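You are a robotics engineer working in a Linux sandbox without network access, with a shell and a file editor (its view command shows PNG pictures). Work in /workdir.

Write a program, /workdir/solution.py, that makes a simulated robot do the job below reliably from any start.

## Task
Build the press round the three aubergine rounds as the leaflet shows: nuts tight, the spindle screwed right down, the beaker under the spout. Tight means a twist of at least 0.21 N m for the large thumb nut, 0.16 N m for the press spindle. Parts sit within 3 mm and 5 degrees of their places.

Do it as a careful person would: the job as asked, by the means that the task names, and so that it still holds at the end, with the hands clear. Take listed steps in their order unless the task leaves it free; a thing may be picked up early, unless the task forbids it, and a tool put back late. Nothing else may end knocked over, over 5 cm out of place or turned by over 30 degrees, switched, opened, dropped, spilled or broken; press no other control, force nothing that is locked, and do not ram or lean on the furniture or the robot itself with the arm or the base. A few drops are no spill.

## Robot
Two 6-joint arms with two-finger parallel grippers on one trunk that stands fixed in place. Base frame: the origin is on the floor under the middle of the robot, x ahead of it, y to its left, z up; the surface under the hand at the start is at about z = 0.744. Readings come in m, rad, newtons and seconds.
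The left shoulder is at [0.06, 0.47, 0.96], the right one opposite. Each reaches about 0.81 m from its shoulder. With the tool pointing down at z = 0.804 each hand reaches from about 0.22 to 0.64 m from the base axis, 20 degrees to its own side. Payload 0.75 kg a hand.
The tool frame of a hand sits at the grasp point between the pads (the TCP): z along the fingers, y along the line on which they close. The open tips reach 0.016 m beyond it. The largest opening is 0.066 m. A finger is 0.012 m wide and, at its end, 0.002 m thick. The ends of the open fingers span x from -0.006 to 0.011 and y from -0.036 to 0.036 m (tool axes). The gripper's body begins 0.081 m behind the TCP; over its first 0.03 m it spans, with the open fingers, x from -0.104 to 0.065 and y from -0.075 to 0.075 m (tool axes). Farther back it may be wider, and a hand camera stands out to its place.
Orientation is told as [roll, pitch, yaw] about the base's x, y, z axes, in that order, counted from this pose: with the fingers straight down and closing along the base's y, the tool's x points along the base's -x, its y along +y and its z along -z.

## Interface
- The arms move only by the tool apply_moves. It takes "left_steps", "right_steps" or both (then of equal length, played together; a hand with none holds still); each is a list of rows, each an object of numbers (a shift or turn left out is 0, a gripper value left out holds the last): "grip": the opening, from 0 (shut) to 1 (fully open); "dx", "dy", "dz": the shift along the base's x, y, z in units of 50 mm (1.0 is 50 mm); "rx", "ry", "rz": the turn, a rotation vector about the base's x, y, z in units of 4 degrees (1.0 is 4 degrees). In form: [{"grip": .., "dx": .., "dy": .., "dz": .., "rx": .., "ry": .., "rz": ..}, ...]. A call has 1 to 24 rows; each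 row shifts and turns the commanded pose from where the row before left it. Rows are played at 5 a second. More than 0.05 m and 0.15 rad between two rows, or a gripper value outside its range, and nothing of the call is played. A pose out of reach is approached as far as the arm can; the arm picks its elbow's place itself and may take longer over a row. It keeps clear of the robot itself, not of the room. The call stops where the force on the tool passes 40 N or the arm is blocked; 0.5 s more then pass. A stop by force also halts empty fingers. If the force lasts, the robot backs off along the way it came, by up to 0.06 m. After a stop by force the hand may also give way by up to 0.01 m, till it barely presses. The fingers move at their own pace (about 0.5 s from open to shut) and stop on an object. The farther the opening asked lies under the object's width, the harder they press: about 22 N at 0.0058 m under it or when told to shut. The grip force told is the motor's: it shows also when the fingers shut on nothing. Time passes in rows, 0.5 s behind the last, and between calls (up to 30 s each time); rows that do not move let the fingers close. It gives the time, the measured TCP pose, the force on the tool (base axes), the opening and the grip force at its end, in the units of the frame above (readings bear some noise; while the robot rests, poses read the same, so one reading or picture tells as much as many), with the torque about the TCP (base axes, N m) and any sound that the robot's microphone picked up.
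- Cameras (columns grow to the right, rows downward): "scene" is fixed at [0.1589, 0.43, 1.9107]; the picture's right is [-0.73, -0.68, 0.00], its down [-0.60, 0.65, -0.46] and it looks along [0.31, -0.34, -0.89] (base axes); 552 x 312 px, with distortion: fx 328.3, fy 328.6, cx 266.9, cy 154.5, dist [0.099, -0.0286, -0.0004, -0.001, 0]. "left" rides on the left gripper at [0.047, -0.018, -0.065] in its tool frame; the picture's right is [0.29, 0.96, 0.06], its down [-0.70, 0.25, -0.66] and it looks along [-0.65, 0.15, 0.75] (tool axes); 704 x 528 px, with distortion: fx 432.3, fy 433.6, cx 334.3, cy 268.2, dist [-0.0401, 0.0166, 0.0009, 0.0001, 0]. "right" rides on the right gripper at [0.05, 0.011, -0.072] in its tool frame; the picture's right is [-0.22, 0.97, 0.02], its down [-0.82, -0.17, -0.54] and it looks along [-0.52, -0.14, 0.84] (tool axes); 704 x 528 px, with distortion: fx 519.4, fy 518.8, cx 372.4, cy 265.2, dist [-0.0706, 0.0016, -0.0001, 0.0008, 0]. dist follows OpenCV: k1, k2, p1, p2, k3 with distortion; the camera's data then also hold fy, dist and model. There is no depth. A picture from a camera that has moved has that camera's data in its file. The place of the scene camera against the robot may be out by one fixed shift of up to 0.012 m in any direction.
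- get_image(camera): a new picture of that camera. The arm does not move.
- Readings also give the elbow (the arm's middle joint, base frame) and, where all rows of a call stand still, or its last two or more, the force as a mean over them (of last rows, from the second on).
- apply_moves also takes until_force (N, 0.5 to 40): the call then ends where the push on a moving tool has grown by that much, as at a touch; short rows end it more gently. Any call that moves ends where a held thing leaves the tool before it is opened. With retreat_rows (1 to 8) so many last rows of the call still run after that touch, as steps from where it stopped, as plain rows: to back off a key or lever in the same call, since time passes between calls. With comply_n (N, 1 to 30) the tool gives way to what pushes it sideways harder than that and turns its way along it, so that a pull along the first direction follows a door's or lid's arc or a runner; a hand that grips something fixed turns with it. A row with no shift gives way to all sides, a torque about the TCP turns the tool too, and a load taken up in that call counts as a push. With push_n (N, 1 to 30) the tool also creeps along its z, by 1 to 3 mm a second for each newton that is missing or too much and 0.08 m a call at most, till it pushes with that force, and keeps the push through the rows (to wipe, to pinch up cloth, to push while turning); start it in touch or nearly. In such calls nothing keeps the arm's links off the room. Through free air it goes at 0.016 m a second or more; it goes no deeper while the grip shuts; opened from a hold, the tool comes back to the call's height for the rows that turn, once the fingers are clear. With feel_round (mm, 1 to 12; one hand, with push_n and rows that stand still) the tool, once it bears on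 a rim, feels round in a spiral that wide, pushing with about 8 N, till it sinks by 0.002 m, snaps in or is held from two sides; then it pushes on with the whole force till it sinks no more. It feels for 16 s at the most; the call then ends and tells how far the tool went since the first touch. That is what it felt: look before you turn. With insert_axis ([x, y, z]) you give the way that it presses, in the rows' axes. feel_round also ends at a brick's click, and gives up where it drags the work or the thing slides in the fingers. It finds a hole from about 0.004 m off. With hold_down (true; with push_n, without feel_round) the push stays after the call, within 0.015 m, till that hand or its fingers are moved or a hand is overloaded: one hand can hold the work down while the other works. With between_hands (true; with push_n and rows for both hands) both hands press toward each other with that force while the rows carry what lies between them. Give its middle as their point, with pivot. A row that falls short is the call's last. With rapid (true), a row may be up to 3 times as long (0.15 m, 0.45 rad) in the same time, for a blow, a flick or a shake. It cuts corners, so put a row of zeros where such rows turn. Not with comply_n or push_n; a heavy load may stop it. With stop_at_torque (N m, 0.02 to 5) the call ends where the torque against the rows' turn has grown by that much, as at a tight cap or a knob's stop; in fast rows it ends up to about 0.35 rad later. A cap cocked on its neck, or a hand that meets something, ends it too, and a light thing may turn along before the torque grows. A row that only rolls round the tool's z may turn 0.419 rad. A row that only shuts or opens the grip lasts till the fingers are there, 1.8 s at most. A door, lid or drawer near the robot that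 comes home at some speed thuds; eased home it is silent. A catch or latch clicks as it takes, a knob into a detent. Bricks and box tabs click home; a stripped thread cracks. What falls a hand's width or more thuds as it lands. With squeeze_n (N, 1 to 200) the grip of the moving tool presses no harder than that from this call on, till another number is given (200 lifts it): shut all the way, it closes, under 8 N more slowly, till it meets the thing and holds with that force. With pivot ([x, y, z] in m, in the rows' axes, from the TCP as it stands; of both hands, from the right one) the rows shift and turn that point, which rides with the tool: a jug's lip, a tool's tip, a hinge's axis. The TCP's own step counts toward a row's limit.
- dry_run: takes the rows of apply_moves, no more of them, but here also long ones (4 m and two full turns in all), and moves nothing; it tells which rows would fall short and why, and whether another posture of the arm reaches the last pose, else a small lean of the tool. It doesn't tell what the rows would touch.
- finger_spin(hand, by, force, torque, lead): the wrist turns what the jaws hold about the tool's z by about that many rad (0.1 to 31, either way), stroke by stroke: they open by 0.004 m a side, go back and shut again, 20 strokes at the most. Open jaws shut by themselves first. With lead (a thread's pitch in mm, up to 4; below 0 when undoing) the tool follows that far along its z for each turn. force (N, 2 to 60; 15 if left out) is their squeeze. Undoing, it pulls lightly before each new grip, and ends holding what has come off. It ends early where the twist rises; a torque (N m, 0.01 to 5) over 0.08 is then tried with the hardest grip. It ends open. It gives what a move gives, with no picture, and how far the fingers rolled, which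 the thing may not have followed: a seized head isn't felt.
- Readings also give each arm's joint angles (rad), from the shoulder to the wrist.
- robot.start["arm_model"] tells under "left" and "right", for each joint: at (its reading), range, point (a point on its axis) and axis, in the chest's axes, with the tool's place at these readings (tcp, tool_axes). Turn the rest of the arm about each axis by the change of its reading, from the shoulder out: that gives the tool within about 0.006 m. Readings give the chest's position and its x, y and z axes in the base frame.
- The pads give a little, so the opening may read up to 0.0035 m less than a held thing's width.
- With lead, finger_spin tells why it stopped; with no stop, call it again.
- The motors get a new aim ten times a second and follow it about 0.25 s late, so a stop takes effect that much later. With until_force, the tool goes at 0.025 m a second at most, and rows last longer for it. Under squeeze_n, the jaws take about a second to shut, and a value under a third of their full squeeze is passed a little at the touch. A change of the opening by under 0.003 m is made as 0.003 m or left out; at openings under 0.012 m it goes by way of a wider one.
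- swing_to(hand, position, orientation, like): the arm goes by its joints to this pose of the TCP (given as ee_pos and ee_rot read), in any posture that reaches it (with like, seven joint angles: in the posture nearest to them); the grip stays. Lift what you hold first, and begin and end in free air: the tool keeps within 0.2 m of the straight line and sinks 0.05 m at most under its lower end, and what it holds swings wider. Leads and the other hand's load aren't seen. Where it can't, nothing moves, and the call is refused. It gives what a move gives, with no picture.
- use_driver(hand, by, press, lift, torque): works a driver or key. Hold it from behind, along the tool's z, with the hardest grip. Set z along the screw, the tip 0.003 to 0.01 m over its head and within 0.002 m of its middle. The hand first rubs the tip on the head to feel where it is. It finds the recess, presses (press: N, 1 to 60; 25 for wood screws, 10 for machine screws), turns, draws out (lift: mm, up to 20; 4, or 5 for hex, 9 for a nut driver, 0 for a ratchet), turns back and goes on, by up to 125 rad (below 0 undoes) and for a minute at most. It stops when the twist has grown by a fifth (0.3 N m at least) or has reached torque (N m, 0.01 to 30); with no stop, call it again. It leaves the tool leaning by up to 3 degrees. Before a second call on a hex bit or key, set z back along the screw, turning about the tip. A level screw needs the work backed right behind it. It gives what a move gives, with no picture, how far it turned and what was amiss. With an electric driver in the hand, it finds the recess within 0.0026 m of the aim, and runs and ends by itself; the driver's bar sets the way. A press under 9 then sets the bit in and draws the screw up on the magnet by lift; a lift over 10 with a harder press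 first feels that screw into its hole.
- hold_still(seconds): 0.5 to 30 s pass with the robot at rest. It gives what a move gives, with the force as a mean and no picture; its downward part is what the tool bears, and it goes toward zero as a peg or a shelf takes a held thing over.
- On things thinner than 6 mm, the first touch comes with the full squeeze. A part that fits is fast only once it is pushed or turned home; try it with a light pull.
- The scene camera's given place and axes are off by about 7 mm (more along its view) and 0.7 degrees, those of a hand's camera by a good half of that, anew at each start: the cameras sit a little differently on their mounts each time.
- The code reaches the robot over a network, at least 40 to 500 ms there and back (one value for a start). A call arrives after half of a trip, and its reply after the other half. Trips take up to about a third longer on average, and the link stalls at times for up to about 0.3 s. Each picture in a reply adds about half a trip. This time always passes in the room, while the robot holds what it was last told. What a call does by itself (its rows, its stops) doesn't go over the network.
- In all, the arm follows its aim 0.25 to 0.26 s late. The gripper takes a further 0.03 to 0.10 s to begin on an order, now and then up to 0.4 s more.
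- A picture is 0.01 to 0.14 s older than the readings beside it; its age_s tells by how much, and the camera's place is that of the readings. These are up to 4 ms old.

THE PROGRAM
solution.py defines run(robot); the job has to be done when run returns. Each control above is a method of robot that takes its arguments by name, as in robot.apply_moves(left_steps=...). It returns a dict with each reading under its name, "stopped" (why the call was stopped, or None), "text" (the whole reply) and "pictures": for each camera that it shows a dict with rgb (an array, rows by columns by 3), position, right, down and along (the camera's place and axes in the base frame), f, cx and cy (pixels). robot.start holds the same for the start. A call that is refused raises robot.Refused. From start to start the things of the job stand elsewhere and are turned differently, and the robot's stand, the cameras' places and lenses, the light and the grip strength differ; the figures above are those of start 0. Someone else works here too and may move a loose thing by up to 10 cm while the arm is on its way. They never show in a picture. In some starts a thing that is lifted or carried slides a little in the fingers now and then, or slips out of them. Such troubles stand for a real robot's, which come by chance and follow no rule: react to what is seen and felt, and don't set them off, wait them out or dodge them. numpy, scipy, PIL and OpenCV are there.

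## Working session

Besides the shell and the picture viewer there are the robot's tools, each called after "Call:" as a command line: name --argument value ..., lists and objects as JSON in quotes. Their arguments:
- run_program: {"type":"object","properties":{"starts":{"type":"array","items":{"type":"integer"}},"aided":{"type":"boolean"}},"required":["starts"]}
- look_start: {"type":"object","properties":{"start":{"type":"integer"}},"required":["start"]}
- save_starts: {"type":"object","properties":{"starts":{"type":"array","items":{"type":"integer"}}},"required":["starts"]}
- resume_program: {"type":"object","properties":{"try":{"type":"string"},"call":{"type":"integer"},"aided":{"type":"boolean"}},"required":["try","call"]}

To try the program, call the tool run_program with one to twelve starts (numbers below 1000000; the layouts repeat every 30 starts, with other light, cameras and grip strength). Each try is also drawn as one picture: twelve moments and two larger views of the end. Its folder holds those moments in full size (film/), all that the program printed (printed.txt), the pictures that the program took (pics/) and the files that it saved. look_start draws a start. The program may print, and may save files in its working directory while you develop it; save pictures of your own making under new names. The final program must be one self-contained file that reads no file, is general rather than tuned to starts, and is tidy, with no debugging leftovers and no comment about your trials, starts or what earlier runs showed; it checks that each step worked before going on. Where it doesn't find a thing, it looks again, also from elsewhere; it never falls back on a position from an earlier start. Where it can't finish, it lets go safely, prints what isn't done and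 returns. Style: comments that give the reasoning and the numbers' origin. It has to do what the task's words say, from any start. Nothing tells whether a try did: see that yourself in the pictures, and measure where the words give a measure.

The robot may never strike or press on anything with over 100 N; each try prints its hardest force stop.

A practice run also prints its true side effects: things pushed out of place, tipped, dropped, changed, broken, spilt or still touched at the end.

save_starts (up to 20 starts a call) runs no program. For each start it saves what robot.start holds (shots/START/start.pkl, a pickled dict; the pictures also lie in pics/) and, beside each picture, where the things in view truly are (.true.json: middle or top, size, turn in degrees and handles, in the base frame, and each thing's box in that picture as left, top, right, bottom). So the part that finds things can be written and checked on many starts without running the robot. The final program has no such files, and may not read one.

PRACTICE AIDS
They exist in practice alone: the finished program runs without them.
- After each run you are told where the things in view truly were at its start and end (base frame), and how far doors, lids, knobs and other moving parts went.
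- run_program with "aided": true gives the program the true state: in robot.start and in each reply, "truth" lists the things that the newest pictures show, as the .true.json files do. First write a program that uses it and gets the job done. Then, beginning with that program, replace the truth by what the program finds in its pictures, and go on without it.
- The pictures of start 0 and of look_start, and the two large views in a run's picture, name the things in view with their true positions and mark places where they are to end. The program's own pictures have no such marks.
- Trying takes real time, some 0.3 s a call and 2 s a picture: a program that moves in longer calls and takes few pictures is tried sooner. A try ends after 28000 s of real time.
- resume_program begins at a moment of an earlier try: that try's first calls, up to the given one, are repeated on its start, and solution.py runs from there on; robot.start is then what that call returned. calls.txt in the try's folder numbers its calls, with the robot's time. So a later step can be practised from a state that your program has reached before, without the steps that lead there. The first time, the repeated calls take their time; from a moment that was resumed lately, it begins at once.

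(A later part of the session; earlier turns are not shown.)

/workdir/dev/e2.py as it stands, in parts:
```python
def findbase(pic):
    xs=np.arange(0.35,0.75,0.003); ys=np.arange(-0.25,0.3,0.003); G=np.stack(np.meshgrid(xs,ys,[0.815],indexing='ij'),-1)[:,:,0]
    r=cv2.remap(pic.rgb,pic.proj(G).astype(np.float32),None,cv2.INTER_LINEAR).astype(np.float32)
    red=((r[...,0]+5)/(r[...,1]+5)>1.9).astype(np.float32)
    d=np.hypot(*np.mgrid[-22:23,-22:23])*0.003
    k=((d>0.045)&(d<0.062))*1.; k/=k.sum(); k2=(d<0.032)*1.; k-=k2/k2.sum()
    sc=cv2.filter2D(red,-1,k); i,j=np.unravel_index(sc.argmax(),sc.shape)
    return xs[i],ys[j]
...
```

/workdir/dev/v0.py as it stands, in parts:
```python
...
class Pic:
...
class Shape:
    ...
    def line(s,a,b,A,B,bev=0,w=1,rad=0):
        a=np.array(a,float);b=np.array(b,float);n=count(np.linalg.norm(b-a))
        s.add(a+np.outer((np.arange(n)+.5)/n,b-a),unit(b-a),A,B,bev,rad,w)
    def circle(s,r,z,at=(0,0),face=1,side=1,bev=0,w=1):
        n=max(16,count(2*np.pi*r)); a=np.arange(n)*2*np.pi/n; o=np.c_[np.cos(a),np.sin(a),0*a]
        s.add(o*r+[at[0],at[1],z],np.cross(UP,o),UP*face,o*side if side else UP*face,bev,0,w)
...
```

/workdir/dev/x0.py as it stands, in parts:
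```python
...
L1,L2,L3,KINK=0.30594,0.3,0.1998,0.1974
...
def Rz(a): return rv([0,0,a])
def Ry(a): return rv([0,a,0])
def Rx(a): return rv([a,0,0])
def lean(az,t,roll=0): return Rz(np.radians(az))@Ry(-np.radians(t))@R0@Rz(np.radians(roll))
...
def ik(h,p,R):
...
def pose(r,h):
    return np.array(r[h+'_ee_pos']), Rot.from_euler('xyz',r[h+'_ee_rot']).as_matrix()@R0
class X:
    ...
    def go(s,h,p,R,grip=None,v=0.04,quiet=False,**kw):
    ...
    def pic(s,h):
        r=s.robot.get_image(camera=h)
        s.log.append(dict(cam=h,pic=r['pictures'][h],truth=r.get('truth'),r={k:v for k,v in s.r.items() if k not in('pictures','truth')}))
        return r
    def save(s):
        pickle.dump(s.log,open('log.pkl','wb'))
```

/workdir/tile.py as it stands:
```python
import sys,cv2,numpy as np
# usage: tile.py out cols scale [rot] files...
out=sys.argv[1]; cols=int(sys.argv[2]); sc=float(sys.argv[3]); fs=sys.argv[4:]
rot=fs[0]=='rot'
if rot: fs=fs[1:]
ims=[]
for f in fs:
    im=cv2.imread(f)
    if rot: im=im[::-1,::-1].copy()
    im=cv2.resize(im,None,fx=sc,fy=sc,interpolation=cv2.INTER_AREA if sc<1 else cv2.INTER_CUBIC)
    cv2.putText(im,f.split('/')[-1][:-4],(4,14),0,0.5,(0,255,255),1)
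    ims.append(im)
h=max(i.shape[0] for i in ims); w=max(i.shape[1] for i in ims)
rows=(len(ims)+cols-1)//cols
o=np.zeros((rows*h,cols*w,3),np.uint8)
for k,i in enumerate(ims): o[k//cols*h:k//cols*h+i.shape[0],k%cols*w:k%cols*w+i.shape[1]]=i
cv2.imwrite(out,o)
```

```bash
cd /workdir; cat > /tmp/t.py <<'EOF'
import sys,json,pickle; sys.path.insert(0,'dev')
from v0 import *
exec(open('dev/e2.py').read())
for s in [0,30,60,3,33,9,39,13,1003]:
    T=json.load(open(f'shots/{s}/pics/000_scene.true.json'))['things']
    print(s,[(t['centre'],t['size'][0],t['yaw'],t['tilt']) for t in T if t['name'] in('press crossbar','press hoop','post sleeve')])
for s in range(30):
    d=pickle.load(open(f'shots/{s}/start.pkl','rb')); x,y=findbase(Pic(d['pictures']['scene']))
    print(s,round(x,3),round(y,3),round(np.hypot(x-.06,y-.47),3),round(np.hypot(x-.06,y+.47),3),end=' | ')
EOF
python3 /tmp/t.py; P=runs/006_start9/pics; F=($(ls $P/*left.png | tail -n +2)); G=($(ls $P/*right.png | tail -n +2)); python3 tile.py tmp/a.png 3 0.85 rot ${F[@]:0:6} ${G[@]:0:6}
```

```text
0 [([0.552, -0.322, 0.779], 0.024, 158.0, 0), ([0.656, -0.395, 0.768], 0.024, 140.0, 0), ([0.688, -0.216, 0.762], 0.188, -90.0, 0), ([0.614, 0.328, 0.763], 0.194, -85.0, 0)]
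30 [([0.552, -0.322, 0.779], 0.024, 158.0, 0), ([0.656, -0.395, 0.768], 0.024, 140.0, 0), ([0.688, -0.216, 0.762], 0.188, -90.0, 0), ([0.614, 0.329, 0.763], 0.194, -85.0, 0)]
60 [([0.552, -0.322, 0.779], 0.024, 158.0, 0), ([0.656, -0.395, 0.768], 0.024, 140.0, 0), ([0.688, -0.216, 0.762], 0.188, -90.0, 0), ([0.614, 0.329, 0.763], 0.194, -85.0, 0)]
3 [([0.522, -0.29, 0.765], 0.024, 12.0, 0), ([0.574, -0.366, 0.742], 0.024, -1.0, 90), ([0.698, -0.244, 0.748], 0.188, 83.0, 0), ([0.587, 0.352, 0.749], 0.193, 68.0, 0)]
33 [([0.522, -0.29, 0.765], 0.024, 12.0, 0), ([0.574, -0.366, 0.742], 0.024, -1.0, 90), ([0.698, -0.244, 0.748], 0.188, 83.0, 0), ([0.587, 0.352, 0.749], 0.193, 68.0, 0)]
9 [([0.607, -0.398, 0.763], 0.024, 93.0, 0), ([0.688, -0.377, 0.774], 0.024, -105.0, 0), ([0.678, -0.251, 0.757], 0.186, -66.0, 0), ([0.615, 0.465, 0.752], 0.192, -9.0, 24)]
39 [([0.606, -0.398, 0.763], 0.024, 93.0, 0), ([0.688, -0.377, 0.774], 0.024, -105.0, 0), ([0.678, -0.252, 0.757], 0.186, -66.0, 0), ([0.615, 0.465, 0.752], 0.192, -9.0, 24)]
13 [([0.654, -0.42, 0.768], 0.025, -47.0, 0), ([0.542, -0.38, 0.768], 0.025, -48.0, 0), ([0.693, -0.288, 0.751], 0.196, -93.0, 0), ([0.566, 0.418, 0.75], 0.202, -100.0, 6)]
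1003 [([0.654, -0.42, 0.768], 0.025, -47.0, 0), ([0.542, -0.38, 0.768], 0.025, -48.0, 0), ([0.693, -0.288, 0.751], 0.196, -93.0, 0), ([0.566, 0.418, 0.75], 0.202, -100.0, 6)]
0 0.551 0.026 0.662 0.698 | 1 0.524 -0.01 0.668 0.653 | 2 0.572 0.047 0.664 0.728 | 3 0.533 0.074 0.617 0.721 | 4 0.521 -0.088 0.724 0.599 | 5 0.518 0.086 0.598 0.72 | 6 0.542 0.005 0.67 0.677 | 7 0.536 -0.043 0.7 0.639 | 8 0.569 -0.01 0.7 0.686 | 9 0.572 0.029 0.676 0.715 | 10 0.602 0.005 0.714 0.721 | 11 0.563 0.05 0.655 0.723 | 12 0.545 0.041 0.648 0.705 | 13 0.551 -0.043 0.71 0.651 | 14 0.572 0.146 0.606 0.801 | 15 0.536 0.077 0.617 0.725 | 16 0.56 0.113 0.614 0.768 | 17 0.551 0.017 0.668 0.692 | 18 0.566 0.125 0.612 0.781 | 19 0.542 0.047 0.641 0.707 | 20 0.536 0.089 0.61 0.734 | 21 0.533 0.008 0.661 0.672 | 22 0.455 0.098 0.543 0.692 | 23 0.563 0.05 0.655 0.723 | 24 0.548 0.059 0.638 0.72 | 25 0.575 -0.01 0.704 0.691 | 26 0.548 0.059 0.638 0.72 | 27 0.563 0.038 0.663 0.715 | 28 0.542 0.014 0.664 0.683 | 29 0.515 0.149 0.557 0.768 | 
```

View /workdir/tmp/a.png

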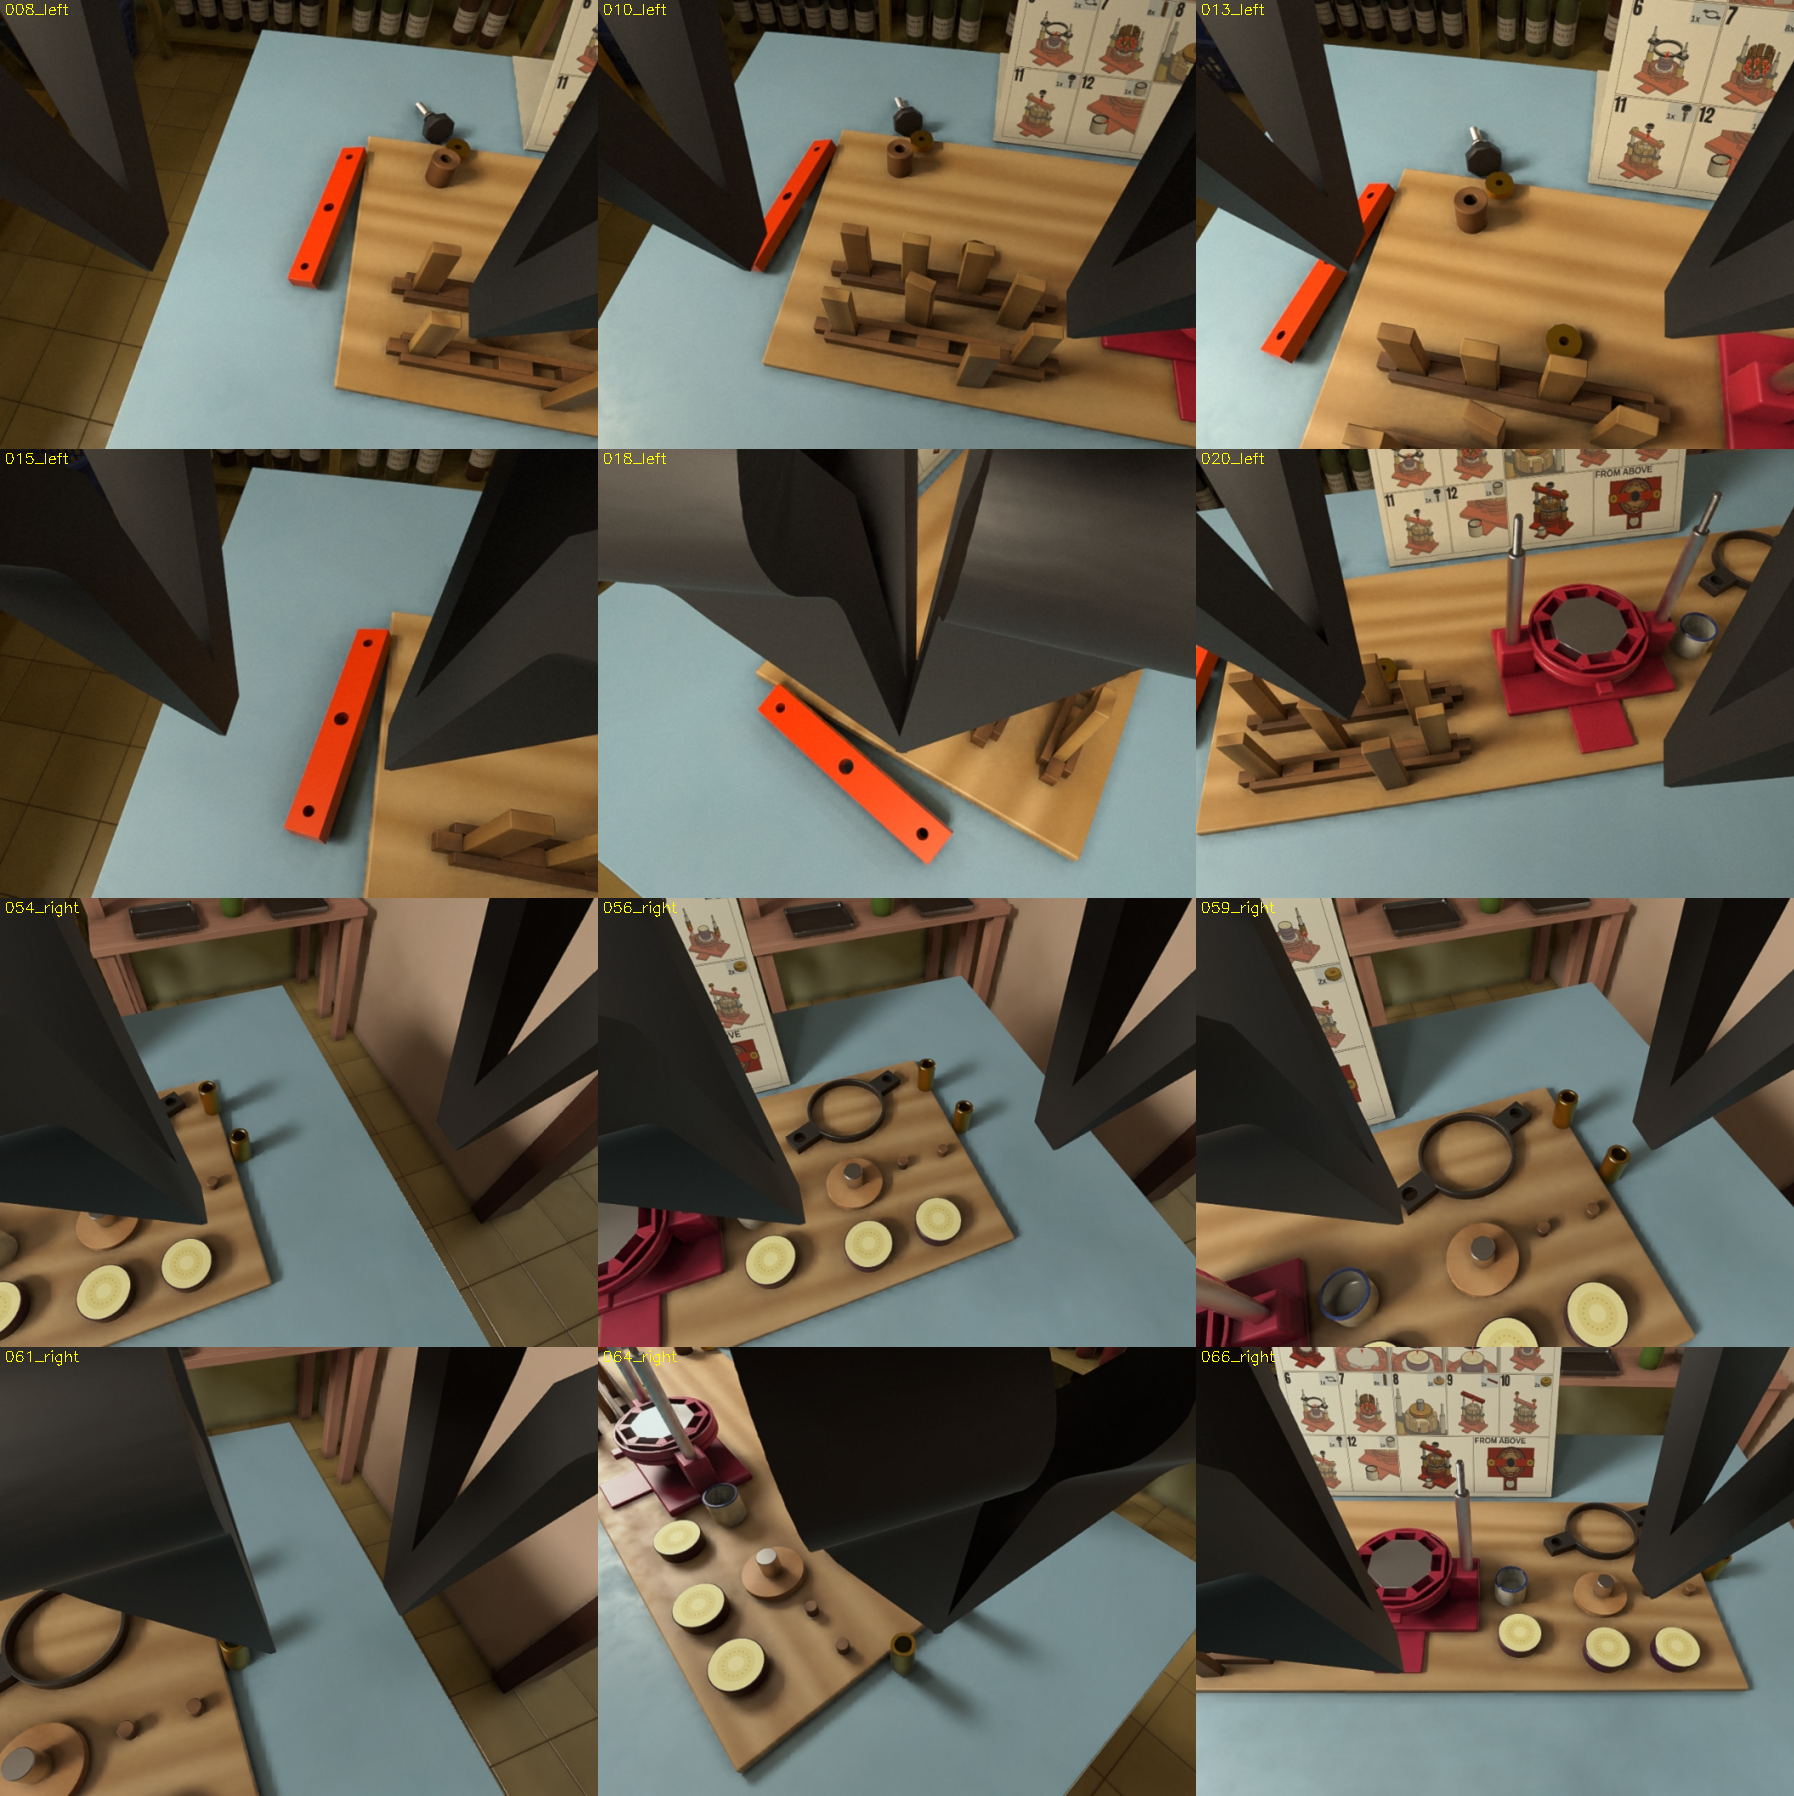

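```bash
cd /workdir
cat > dev/e3.py <<'EOF'
def run(robot):
    x=X(robot); H=(('left',1),('right',-1))
    for h,g in H:
        x.go(h,np.r_[x.cmd[h][0][:2],1.1],lean(0,0),quiet=True); x.go(h,[0.25,0.55*g,1.1],lean(0,0),quiet=True)
    bx,by=findbase(Pic(x.pic('scene')['pictures']['scene'])); print('base',bx,by)
    for h,g in H:
        p=np.array([bx-0.005*g,by+0.085*g,0.835]); R=lean(-25*g,55); f=R[:,2]*[1,1,0]; f/=np.linalg.norm(f)
        x.go(h,p-0.1*f+[0,0,0.15],R,quiet=True)
        x.go(h,p-0.06*f+[0,0,0.04],R,quiet=True)
        q=p+0.004*f
        x.go(h,q+[0,0,0.01],R,v=0.01,quiet=True)
        for i in range(3):
            x.go(h,x.cmd[h][0]+0.8*(q-pose(x.r,h)[0]),R,quiet=True)
        x.pic(h)
        x.go(h,x.cmd[h][0],R,grip=0,quiet=True); print(x.r[h+'_opening'])
    for k in range(14):
        r=robot.apply_moves(left_steps=[dict(dx=-0.1)]*4,right_steps=[dict(dx=-0.1)]*4)
        print(k,r['stopped'],*[np.round(r[h+n],d) for h,g in H for n,d in(('_ee_pos',3),('_contact_force',0),('_opening',3))],[l for l in r['text'].split('\n') if 'sound' in l or 'heard' in l])
        if r['stopped']: break
    r=robot.apply_moves(left_steps=[dict(dx=0.1)]*2+[dict(grip=1)],right_steps=[dict(dx=0.1)]*2+[dict(grip=1)])
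    x.pic('scene')
    x.save()
EOF
(cat dev/x0.py dev/v0.py; sed -n '1,/^    return xs/p' dev/e2.py; cat dev/e3.py) > solution.py
```

```text
(no output)
```

Call:
run_program --starts '[2]'

```text
start 2: the program ran to its end; ended at 56 s after 37 calls; force stops 0; side effects: none; picture: runs/008_start2/film.png
truly, at the start (base frame, m): aubergine round middle [0.47, -0.13, 0.751], turned -98.0 degrees; aubergine round middle [0.494, -0.204, 0.751], turned -85.0 degrees; aubergine round middle [0.501, -0.293, 0.751], turned -85.0 degrees; post sleeve middle [0.661, -0.341, 0.767], turned -102.0 degrees; post sleeve middle [0.56, -0.355, 0.767], turned -15.0 degrees; press hoop middle [0.701, -0.196, 0.749], turned 88.0 degrees; press stave middle [0.457, 0.239, 0.792], turned -86.0 degrees; press stave middle [0.452, 0.299, 0.792], turned 95.0 degrees; press stave middle [0.473, 0.348, 0.792], turned 82.0 degrees; press stave middle [0.443, 0.419, 0.792], turned -85.0 degrees; press stave middle [0.525, 0.245, 0.792], turned 95.0 degrees; press stave middle [0.493, 0.311, 0.792], turned -100.0 degrees; press stave middle [0.515, 0.364, 0.792], turned 95.0 degrees; press stave middle [0.511, 0.424, 0.792], turned 95.0 degrees; pressing plate middle [0.584, -0.204, 0.762], turned -66.0 degrees; press crossbar middle [0.586, 0.335, 0.75], turned 108.0 degrees
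truly, at the end (base frame, m): aubergine round middle [0.47, -0.13, 0.751], turned -98.0 degrees; aubergine round middle [0.494, -0.204, 0.751], turned -85.0 degrees; aubergine round middle [0.501, -0.293, 0.751], turned -85.0 degrees; post sleeve middle [0.662, -0.34, 0.767], turned -102.0 degrees; post sleeve middle [0.56, -0.355, 0.767], turned -15.0 degrees; press hoop middle [0.702, -0.196, 0.749], turned 88.0 degrees; press stave middle [0.457, 0.24, 0.792], turned -86.0 degrees; press stave middle [0.453, 0.299, 0.792], turned 95.0 degrees; press stave middle [0.473, 0.348, 0.792], turned 82.0 degrees; press stave middle [0.443, 0.419, 0.792], turned -85.0 degrees; press stave middle [0.525, 0.245, 0.792], turned 95.0 degrees; press stave middle [0.493, 0.311, 0.792], turned -100.0 degrees; press stave middle [0.516, 0.364, 0.792], turned 95.0 degrees; press stave middle [0.511, 0.424, 0.792], turned 95.0 degrees; pressing plate middle [0.584, -0.204, 0.762], turned -66.0 degrees; press crossbar middle [0.586, 0.335, 0.75], turned 108.0 degrees
base 0.5720000000000002 0.047000000000000264
0.0
0.0
0 None [0.568 0.147 0.835] [10. -5.  4.] 0.0 [ 0.554 -0.034  0.804] [11.  9. -8.] 0.0 []
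1 None [0.543 0.15  0.819] [ 8. -5. -4.] 0.0 [ 0.534 -0.033  0.804] [ 10.  10. -10.] 0.0 []
2 None [0.522 0.151 0.813] [11. -7. -8.] 0.0 [ 0.514 -0.034  0.805] [11. 11. -9.] 0.0 []
3 None [0.502 0.151 0.814] [10. -6. -8.] 0.0 [ 0.494 -0.034  0.807] [11. 11. -9.] 0.0 []
4 None [0.482 0.15  0.816] [10. -6. -8.] 0.0 [ 0.475 -0.034  0.808] [10. 12. -9.] 0.0 []
5 None [0.462 0.151 0.816] [10. -7. -8.] 0.0 [ 0.455 -0.034  0.809] [ 9. 12. -9.] 0.0 []
6 None [0.442 0.151 0.818] [ 9. -8. -9.] 0.0 [ 0.435 -0.034  0.81 ] [ 8. 11. -8.] 0.0 []
7 None [0.423 0.15  0.819] [ 8. -7. -8.] 0.0 [ 0.415 -0.034  0.811] [ 8. 11. -8.] 0.0 []
8 None [0.403 0.15  0.82 ] [ 7. -8. -7.] 0.0 [ 0.396 -0.033  0.812] [ 6. 10. -9.] 0.0 []
9 None [0.384 0.15  0.821] [ 7. -8. -7.] 0.0 [ 0.376 -0.032  0.814] [ 7. 11. -8.] 0.0 []
10 None [0.364 0.15  0.822] [ 6. -7. -8.] 0.0 [ 0.356 -0.033  0.814] [ 7. 12. -8.] 0.0 []
11 None [0.343 0.15  0.823] [ 6. -8. -7.] 0.0 [ 0.337 -0.032  0.815] [ 6. 12. -9.] 0.0 []
12 None [0.324 0.15  0.824] [ 5. -7. -8.] 0.0 [ 0.317 -0.032  0.816] [ 5. 11. -9.] 0.0 []
13 None [0.304 0.149 0.824] [ 4. -8. -9.] 0.0 [ 0.297 -0.033  0.816] [ 4. 10. -9.] 0.0 []
```

```bash
cd /workdir; P=runs/008_start2/pics; F=($(ls $P/*.png | tail -n +4)); python3 tile.py tmp/a.png 2 0.9 rot ${F[@]}
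```

```text
(no output)
```

View /workdir/tmp/a.png

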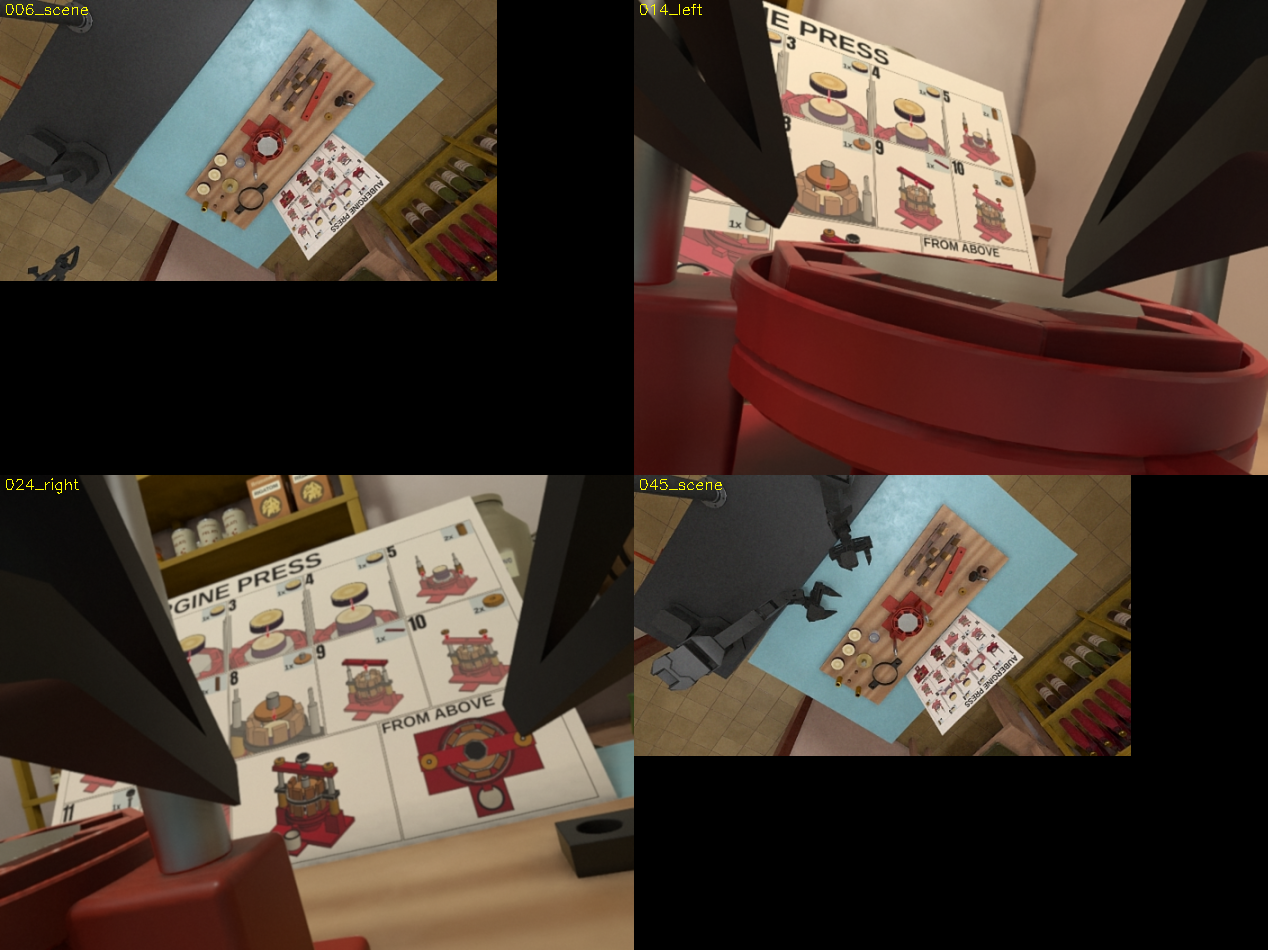

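```bash
cd /workdir && cat > dev/e4.py <<'EOF'
def fk(h,q):
    sg=1 if h=='right' else -1
    az=sg*q[0]; e1=np.pi/2-KINK-q[1]; e2=e1-(q[2]-KINK)
    F=Rz(az)@Ry(-e2); R=F@Rx(sg*q[3])@Ry(q[4])@Rx(sg*q[5])@M
    return np.array([0.06,-0.47*sg,0.96])+Rz(az)@Ry(-e1)@[L1,0,0]+F@[L2,0,0]+L3*R[:,2],R
def run(robot):
    x=X(robot); H=(('left',1),('right',-1))
    for h,g in H:
        x.go(h,[0.25,0.3*g,1.1],lean(0,0),quiet=True)
    if robot.start['left_ee_pos'][1]>0.5:
      x.go('right',[0.27,-0.16,1.1],lean(90,45),quiet=True)
      for az in(0,-45,-90,-135,-180):
        x.go('left',[0.27,0.12,1.0],lean(az,0),quiet=True); x.pic('right')
      x.go('left',[0.27,0.12,1.0],lean(-90,0),grip=0,quiet=True); x.pic('right')
      x.go('left',[0.27,0.12,1.0],lean(0,0),grip=1,quiet=True)
      x.go('left',[0.27,0.12,1.0],lean(90,0),quiet=True); x.pic('right')
      x.go('left',[0.27,0.12,1.0],lean(0,0),quiet=True)
      x.go('left',[0.27,0.02,1.08],lean(-90,90),quiet=True); x.pic('right')
      x.go('right',[0.25,-0.3,1.1],lean(0,0),quiet=True)
    D=[]
    x.go('left',[0.42,0.17,1.0],lean(-30,30),quiet=True); x.go('right',[0.62,-0.25,0.95],lean(0,30),quiet=True)
    q={h:ik(h,*x.cmd[h]) for h,g in H}
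    def step(dq,n=1,wait=0):
        rows={h+'_steps':[] for h,g in H}
        for h,g in H:
          for i in range(n):
            q[h]=q[h]+dq/n; p,R=fk(h,q[h]); p0,R0_=x.cmd[h]; x.cmd[h]=(p,R)
            rows[h+'_steps'].append(dict(zip(['dx','dy','dz','rx','ry','rz'],map(float,np.r_[(p-p0)/0.05,np.degrees(Rot.from_matrix(R@R0_.T).as_rotvec())/4]))))
          rows[h+'_steps']+=[dict(dx=0)]*wait
        r=robot.apply_moves(**rows)
        D.append(dict(cmd={h:q[h].copy() for h,g in H},r={k:v for k,v in r.items() if k!='pictures'}))
    z=np.zeros(6)
    for i in range(4): step(z)
    step(z,wait=20)
    one=np.array([1,1,-1,1,-1,1.])
    for sg,n in((1,12),(-1,20),(1,16)):
        for i in range(n): step(one*sg*0.006)
    for i in range(3): step(z)
    for a,n in((-.1,1),(.1,1),(-.1,5),(.1,5),(-.1,20),(.1,20)):
        step(one*a*0.8,n); step(z)
    pickle.dump(D,open('steps.pkl','wb'))
    x.save()
EOF
cat dev/x0.py dev/v0.py dev/e4.py > solution.py
```

```text
(no output)
```

Call:
run_program --starts '[11]'

```text
start 11: the program crashed; ended at 109 s after 81 calls; force stops 0; side effects: none; picture: runs/009_start11/film.png
truly, at the start (base frame, m): aubergine round middle [0.494, -0.083, 0.769], turned -162.0 degrees; aubergine round middle [0.51, -0.21, 0.769], turned -88.0 degrees; aubergine round middle [0.513, -0.295, 0.769], turned -88.0 degrees; post sleeve middle [0.658, -0.396, 0.772], turned -63.0 degrees; post sleeve middle [0.572, -0.311, 0.784], turned -39.0 degrees; press hoop middle [0.774, -0.326, 0.765], turned -101.0 degrees; press stave middle [0.47, 0.21, 0.808], turned 80.0 degrees; press stave middle [0.463, 0.271, 0.808], turned 72.0 degrees; press stave middle [0.489, 0.325, 0.808], turned -85.0 degrees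; press stave middle [0.487, 0.382, 0.808], turned -88.0 degrees; press stave middle [0.557, 0.214, 0.808], turned 92.0 degrees; press stave middle [0.531, 0.266, 0.808], turned -91.0 degrees; press stave middle [0.533, 0.32, 0.808], turned 94.0 degrees; press stave middle [0.551, 0.384, 0.808], turned 92.0 degrees; pressing plate middle [0.589, -0.213, 0.779], turned 157.0 degrees; press crossbar middle [0.616, 0.27, 0.768], turned 105.0 degrees
truly, at the end (base frame, m): aubergine round middle [0.494, -0.083, 0.769], turned -162.0 degrees; aubergine round middle [0.513, -0.295, 0.769], turned -88.0 degrees; post sleeve middle [0.658, -0.396, 0.772], turned -63.0 degrees; post sleeve middle [0.572, -0.311, 0.784], turned -39.0 degrees; press hoop middle [0.774, -0.326, 0.765], turned -101.0 degrees; press stave middle [0.47, 0.21, 0.808], turned 80.0 degrees; press stave middle [0.463, 0.271, 0.808], turned 72.0 degrees; press stave middle [0.557, 0.214, 0.808], turned 92.0 degrees; press stave middle [0.531, 0.266, 0.808], turned -91.0 degrees; press stave middle [0.533, 0.32, 0.808], turned 94.0 degrees; pressing plate middle [0.589, -0.213, 0.779], turned 157.0 degrees; press crossbar middle [0.616, 0.27, 0.768], turned 105.0 degrees; large thumb nut middle [0.713, 0.192, 0.767], turned -27.0 degrees; large thumb nut middle [0.774, 0.32, 0.761], turned 107.0 degrees; press spindle middle [0.732, 0.401, 0.774], turned -133.0 degrees; press base middle [0.561, 0.043, 0.868], turned -88.0 degrees
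Traceback (most recent call last):
  File "solution.py", line 247, in run
    step(one*a*0.8,n); step(z)
    ~~~~^^^^^^^^^^^^^
  File "solution.py", line 237, in step
    r=robot.apply_moves(**rows)
Refused: row 1 steps farther than a row can; nothing moved
```

```bash
cd /workdir; sed -i 's/((-.1,1),(.1,1),/((-.1,2),(.1,2),/' dev/e4.py; cat dev/x0.py dev/v0.py dev/e4.py > solution.py;  P=runs/009_start11/pics; F=($(ls $P/*.png | tail -n +4)); python3 tile.py tmp/a.png 3 0.85 rot ${F[@]}
```

```text
(no output)
```

Call:
run_program --starts '[11,5]'

```text
start 11: the program ran to its end; ended at 130 s after 92 calls; force stops 0; side effects: none; picture: runs/010_start11/film.png
truly, at the start (base frame, m): aubergine round middle [0.494, -0.083, 0.769], turned -162.0 degrees; aubergine round middle [0.51, -0.21, 0.769], turned -88.0 degrees; aubergine round middle [0.513, -0.295, 0.769], turned -88.0 degrees; post sleeve middle [0.658, -0.396, 0.772], turned -63.0 degrees; post sleeve middle [0.572, -0.311, 0.784], turned -39.0 degrees; press hoop middle [0.774, -0.326, 0.765], turned -101.0 degrees; press stave middle [0.47, 0.21, 0.808], turned 80.0 degrees; press stave middle [0.463, 0.271, 0.808], turned 72.0 degrees; press stave middle [0.489, 0.325, 0.808], turned -85.0 degrees; press stave middle [0.487, 0.382, 0.808], turned -88.0 degrees; press stave middle [0.557, 0.214, 0.808], turned 92.0 degrees; press stave middle [0.531, 0.266, 0.808], turned -91.0 degrees; press stave middle [0.533, 0.32, 0.808], turned 94.0 degrees; press stave middle [0.551, 0.384, 0.808], turned 92.0 degrees; pressing plate middle [0.589, -0.213, 0.779], turned 157.0 degrees; press crossbar middle [0.616, 0.27, 0.768], turned 105.0 degrees
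truly, at the end (base frame, m): aubergine round middle [0.494, -0.083, 0.769], turned -162.0 degrees; aubergine round middle [0.513, -0.295, 0.769], turned -88.0 degrees; post sleeve middle [0.658, -0.396, 0.772], turned -63.0 degrees; post sleeve middle [0.572, -0.311, 0.784], turned -39.0 degrees; press hoop middle [0.774, -0.326, 0.765], turned -101.0 degrees; press stave middle [0.47, 0.21, 0.808], turned 80.0 degrees; press stave middle [0.463, 0.271, 0.808], turned 72.0 degrees; press stave middle [0.557, 0.214, 0.808], turned 92.0 degrees; press stave middle [0.531, 0.266, 0.808], turned -91.0 degrees; press stave middle [0.533, 0.32, 0.808], turned 94.0 degrees; pressing plate middle [0.589, -0.213, 0.779], turned 157.0 degrees; press crossbar middle [0.616, 0.27, 0.768], turned 105.0 degrees; large thumb nut middle [0.713, 0.192, 0.767], turned -27.0 degrees; large thumb nut middle [0.774, 0.32, 0.761], turned 107.0 degrees; press spindle middle [0.732, 0.401, 0.774], turned -133.0 degrees; press base middle [0.561, 0.043, 0.868], turned -88.0 degrees

start 5: the program ran to its end; ended at 93 s after 72 calls; force stops 0; side effects: none; picture: runs/010_start5/film.png
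truly, at the start (base frame, m): aubergine round middle [0.429, -0.105, 0.756], turned -107.0 degrees; aubergine round middle [0.467, -0.186, 0.756], turned -83.0 degrees; aubergine round middle [0.477, -0.273, 0.756], turned -83.0 degrees; post sleeve middle [0.559, -0.234, 0.772], turned 165.0 degrees; post sleeve middle [0.586, -0.364, 0.76], turned 59.0 degrees; press hoop middle [0.718, -0.228, 0.754], turned -142.0 degrees; press stave middle [0.415, 0.243, 0.796], turned 100.0 degrees; press stave middle [0.384, 0.305, 0.796], turned 110.0 degrees; press stave middle [0.401, 0.359, 0.796], turned 97.0 degrees; press stave middle [0.394, 0.417, 0.796], turned -83.0 degrees; press stave middle [0.48, 0.251, 0.796], turned 97.0 degrees; press stave middle [0.473, 0.309, 0.796], turned 97.0 degrees; press stave middle [0.467, 0.367, 0.796], turned 97.0 degrees; press stave middle [0.46, 0.425, 0.796], turned 97.0 degrees; pressing plate middle [0.553, -0.171, 0.767], turned 17.0 degrees; press crossbar middle [0.564, 0.354, 0.755], turned 82.0 degrees
truly, at the end (base frame, m): aubergine round middle [0.429, -0.105, 0.756], turned -107.0 degrees; aubergine round middle [0.467, -0.186, 0.756], turned -83.0 degrees; aubergine round middle [0.477, -0.273, 0.756], turned -83.0 degrees; post sleeve middle [0.559, -0.234, 0.772], turned 165.0 degrees; post sleeve middle [0.586, -0.364, 0.76], turned 59.0 degrees; press hoop middle [0.718, -0.228, 0.754], turned -142.0 degrees; press stave middle [0.415, 0.243, 0.796], turned 100.0 degrees; press stave middle [0.384, 0.305, 0.796], turned 110.0 degrees; press stave middle [0.401, 0.359, 0.796], turned 97.0 degrees; press stave middle [0.394, 0.417, 0.796], turned -83.0 degrees; press stave middle [0.48, 0.251, 0.796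], turned 97.0 degrees; press stave middle [0.473, 0.309, 0.796], turned 97.0 degrees; press stave middle [0.467, 0.367, 0.796], turned 97.0 degrees; press stave middle [0.46, 0.425, 0.796], turned 97.0 degrees; pressing plate middle [0.553, -0.171, 0.767], turned 17.0 degrees; press crossbar middle [0.564, 0.354, 0.755], turned 82.0 degrees
```

View /workdir/tmp/a.png

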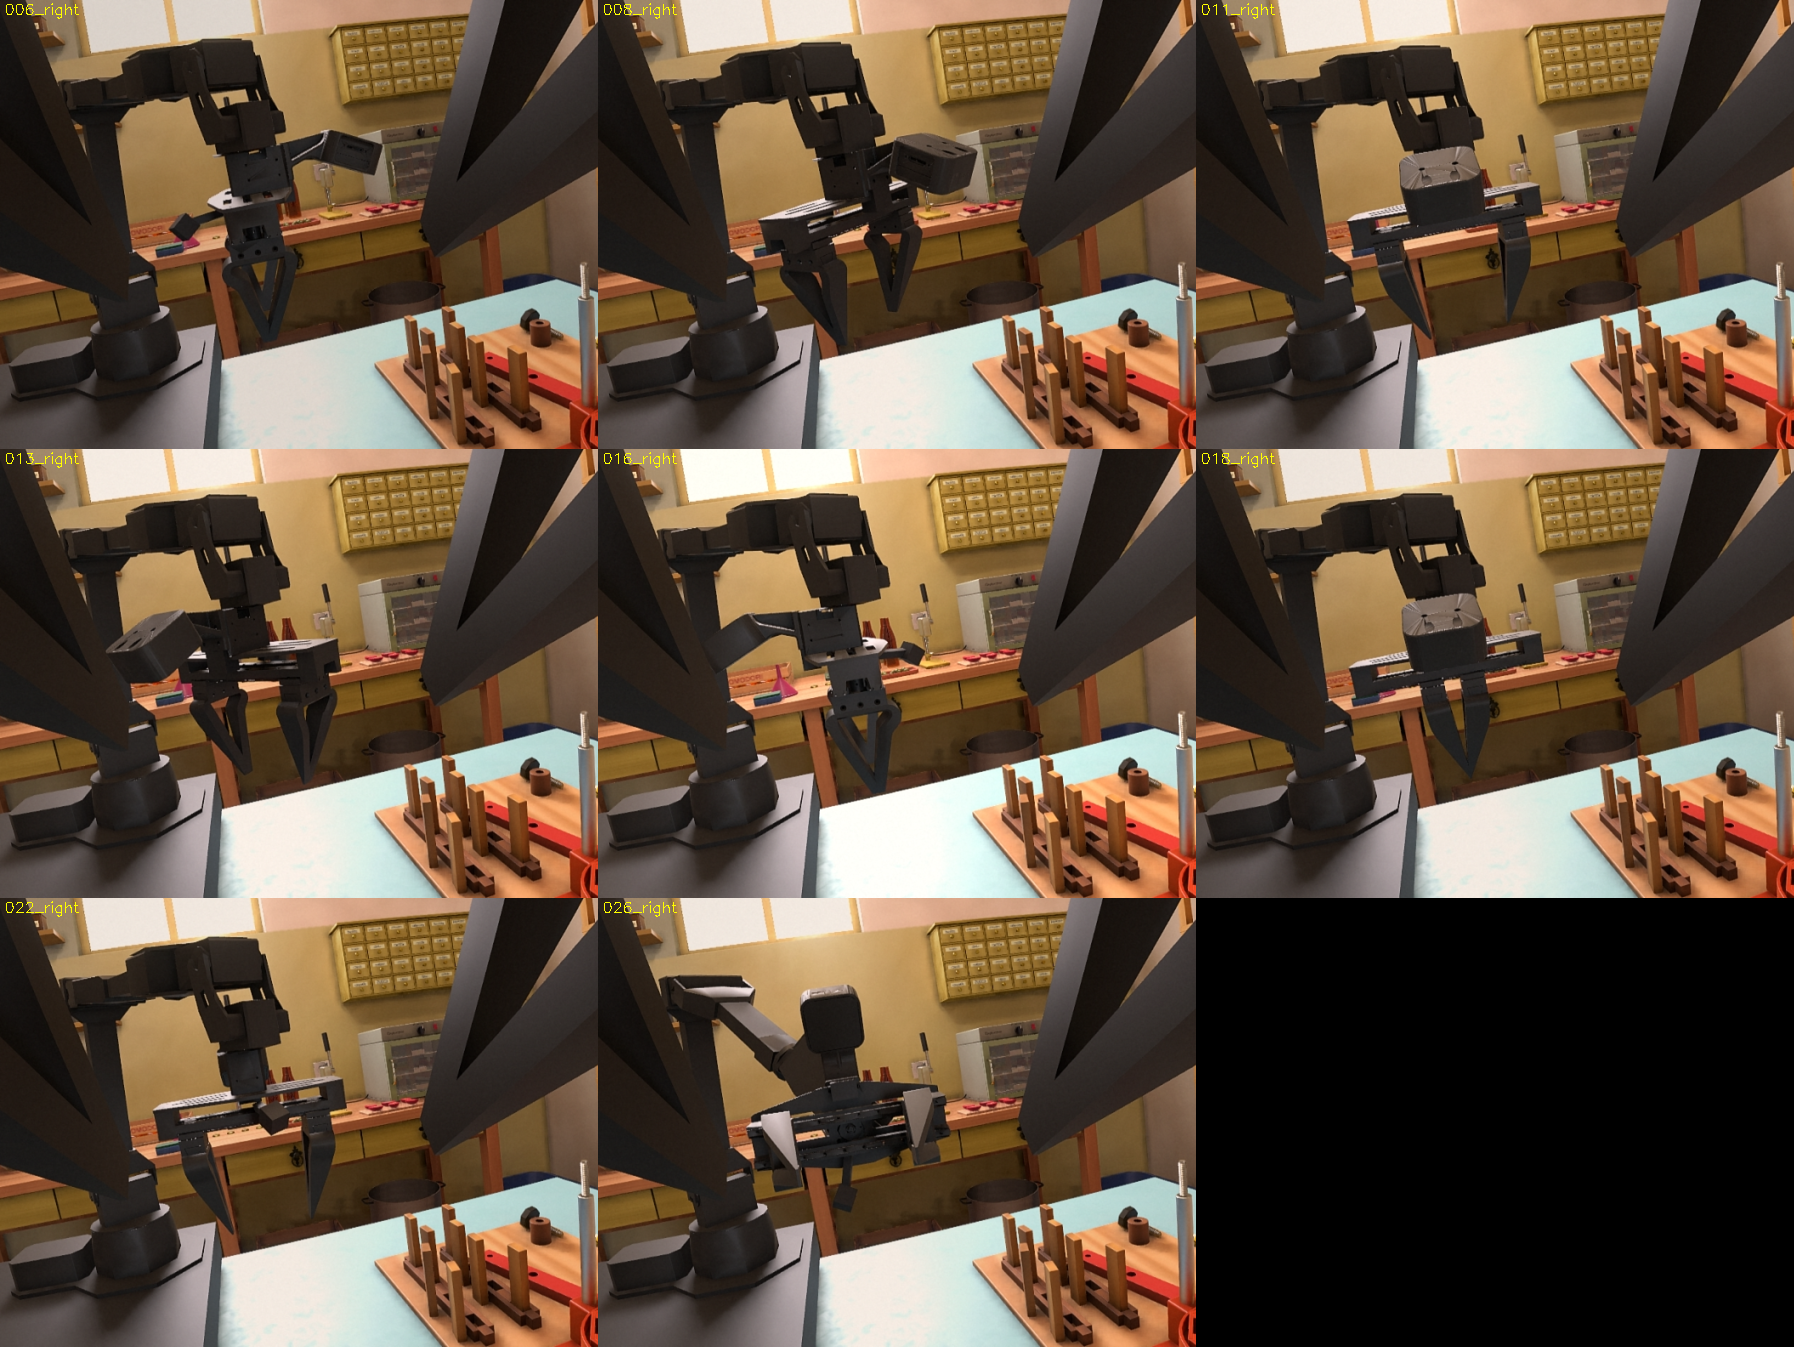

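```bash
cd /workdir; cat > dev/plot.py <<'EOF'
import numpy as np, cv2
def plot(series,w=440,h=260,title=''):
    im=np.full((h,w,3),255,np.uint8); cols=[(0,0,0),(0,0,220),(220,0,0),(0,150,0),(200,0,200),(0,160,220),(120,120,0)]
    S=[(np.arange(len(s)),np.array(s)) if np.ndim(s)==1 else (np.array(s[0]),np.array(s[1])) for s in series]
    x0=min(s[0].min() for s in S);x1=max(s[0].max() for s in S);y0=min(s[1].min() for s in S);y1=max(s[1].max() for s in S)
    f=lambda x,y:np.c_[45+(x-x0)/(x1-x0+1e-12)*(w-55),h-15-(y-y0)/(y1-y0+1e-12)*(h-35)].astype(np.int32)
    for v in np.linspace(y0,y1,5):
        p=f(np.array([x0,x1]),np.array([v,v])); cv2.line(im,tuple(p[0]),tuple(p[1]),(220,220,220)); cv2.putText(im,'%.3g'%v,(0,p[0][1]+3),0,0.35,(0,0,0))
    for (x,y),c in zip(S,cols):
        p=f(x,y); cv2.polylines(im,[p],False,c,1,cv2.LINE_AA)
        for q in p: cv2.circle(im,tuple(q),1,c,-1)
    cv2.putText(im,title+'  x %.3g..%.3g'%(x0,x1),(50,12),0,0.4,(0,0,0)); return im
def grid(ims,c,name='tmp/a.png'):
    ims=list(ims)+[ims[0]*0]*(-len(ims)%c)
    cv2.imwrite(name,np.vstack([np.hstack(ims[i:i+c]) for i in range(0,len(ims),c)]))
EOF
python3 - <<'EOF'
import sys,pickle; sys.path.insert(0,'dev')
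from plot import *
ims=[]
DD=[pickle.load(open(f'runs/010_start{s}/steps.pkl','rb')) for s in (11,5)]
for j in range(6):
    S=[];E=[]
    for D in DD:
      for h in('left','right'):
        c=np.array([d['cmd'][h][j] for d in D]); m=np.array([np.delete(d['r'][h+'_joint angles'],2)[j] for d in D])
        if not S: S.append((c-c[0])*1000); E.append(c*0)
        S.append((m-c[0])*1000); E.append((m-c)*1000)
    ims+=[plot(S,title=f'j{j}'),plot(E,title='err')]
grid(ims,4)
print(np.diff([d['r']['clock'] for d in DD[0]]).round(1))
EOF
```

```text
[1.  0.9 0.9 4.9 0.9 0.9 0.9 0.9 0.9 0.9 0.9 0.9 1.1 0.9 0.9 0.9 0.9 0.9
 0.9 1.  0.9 1.  0.9 0.8 1.  0.8 0.9 1.  0.9 0.9 1.1 1.  1.  0.9 1.  1.
 0.9 0.9 0.9 0.9 1.1 0.9 0.9 0.9 0.9 1.  1.  1.2 0.9 0.9 0.9 0.9 0.9 0.9
 0.9 1.2 0.9 1.1 0.9 1.8 0.8 1.8 0.9 4.7 0.9 4.8 0.9]
```

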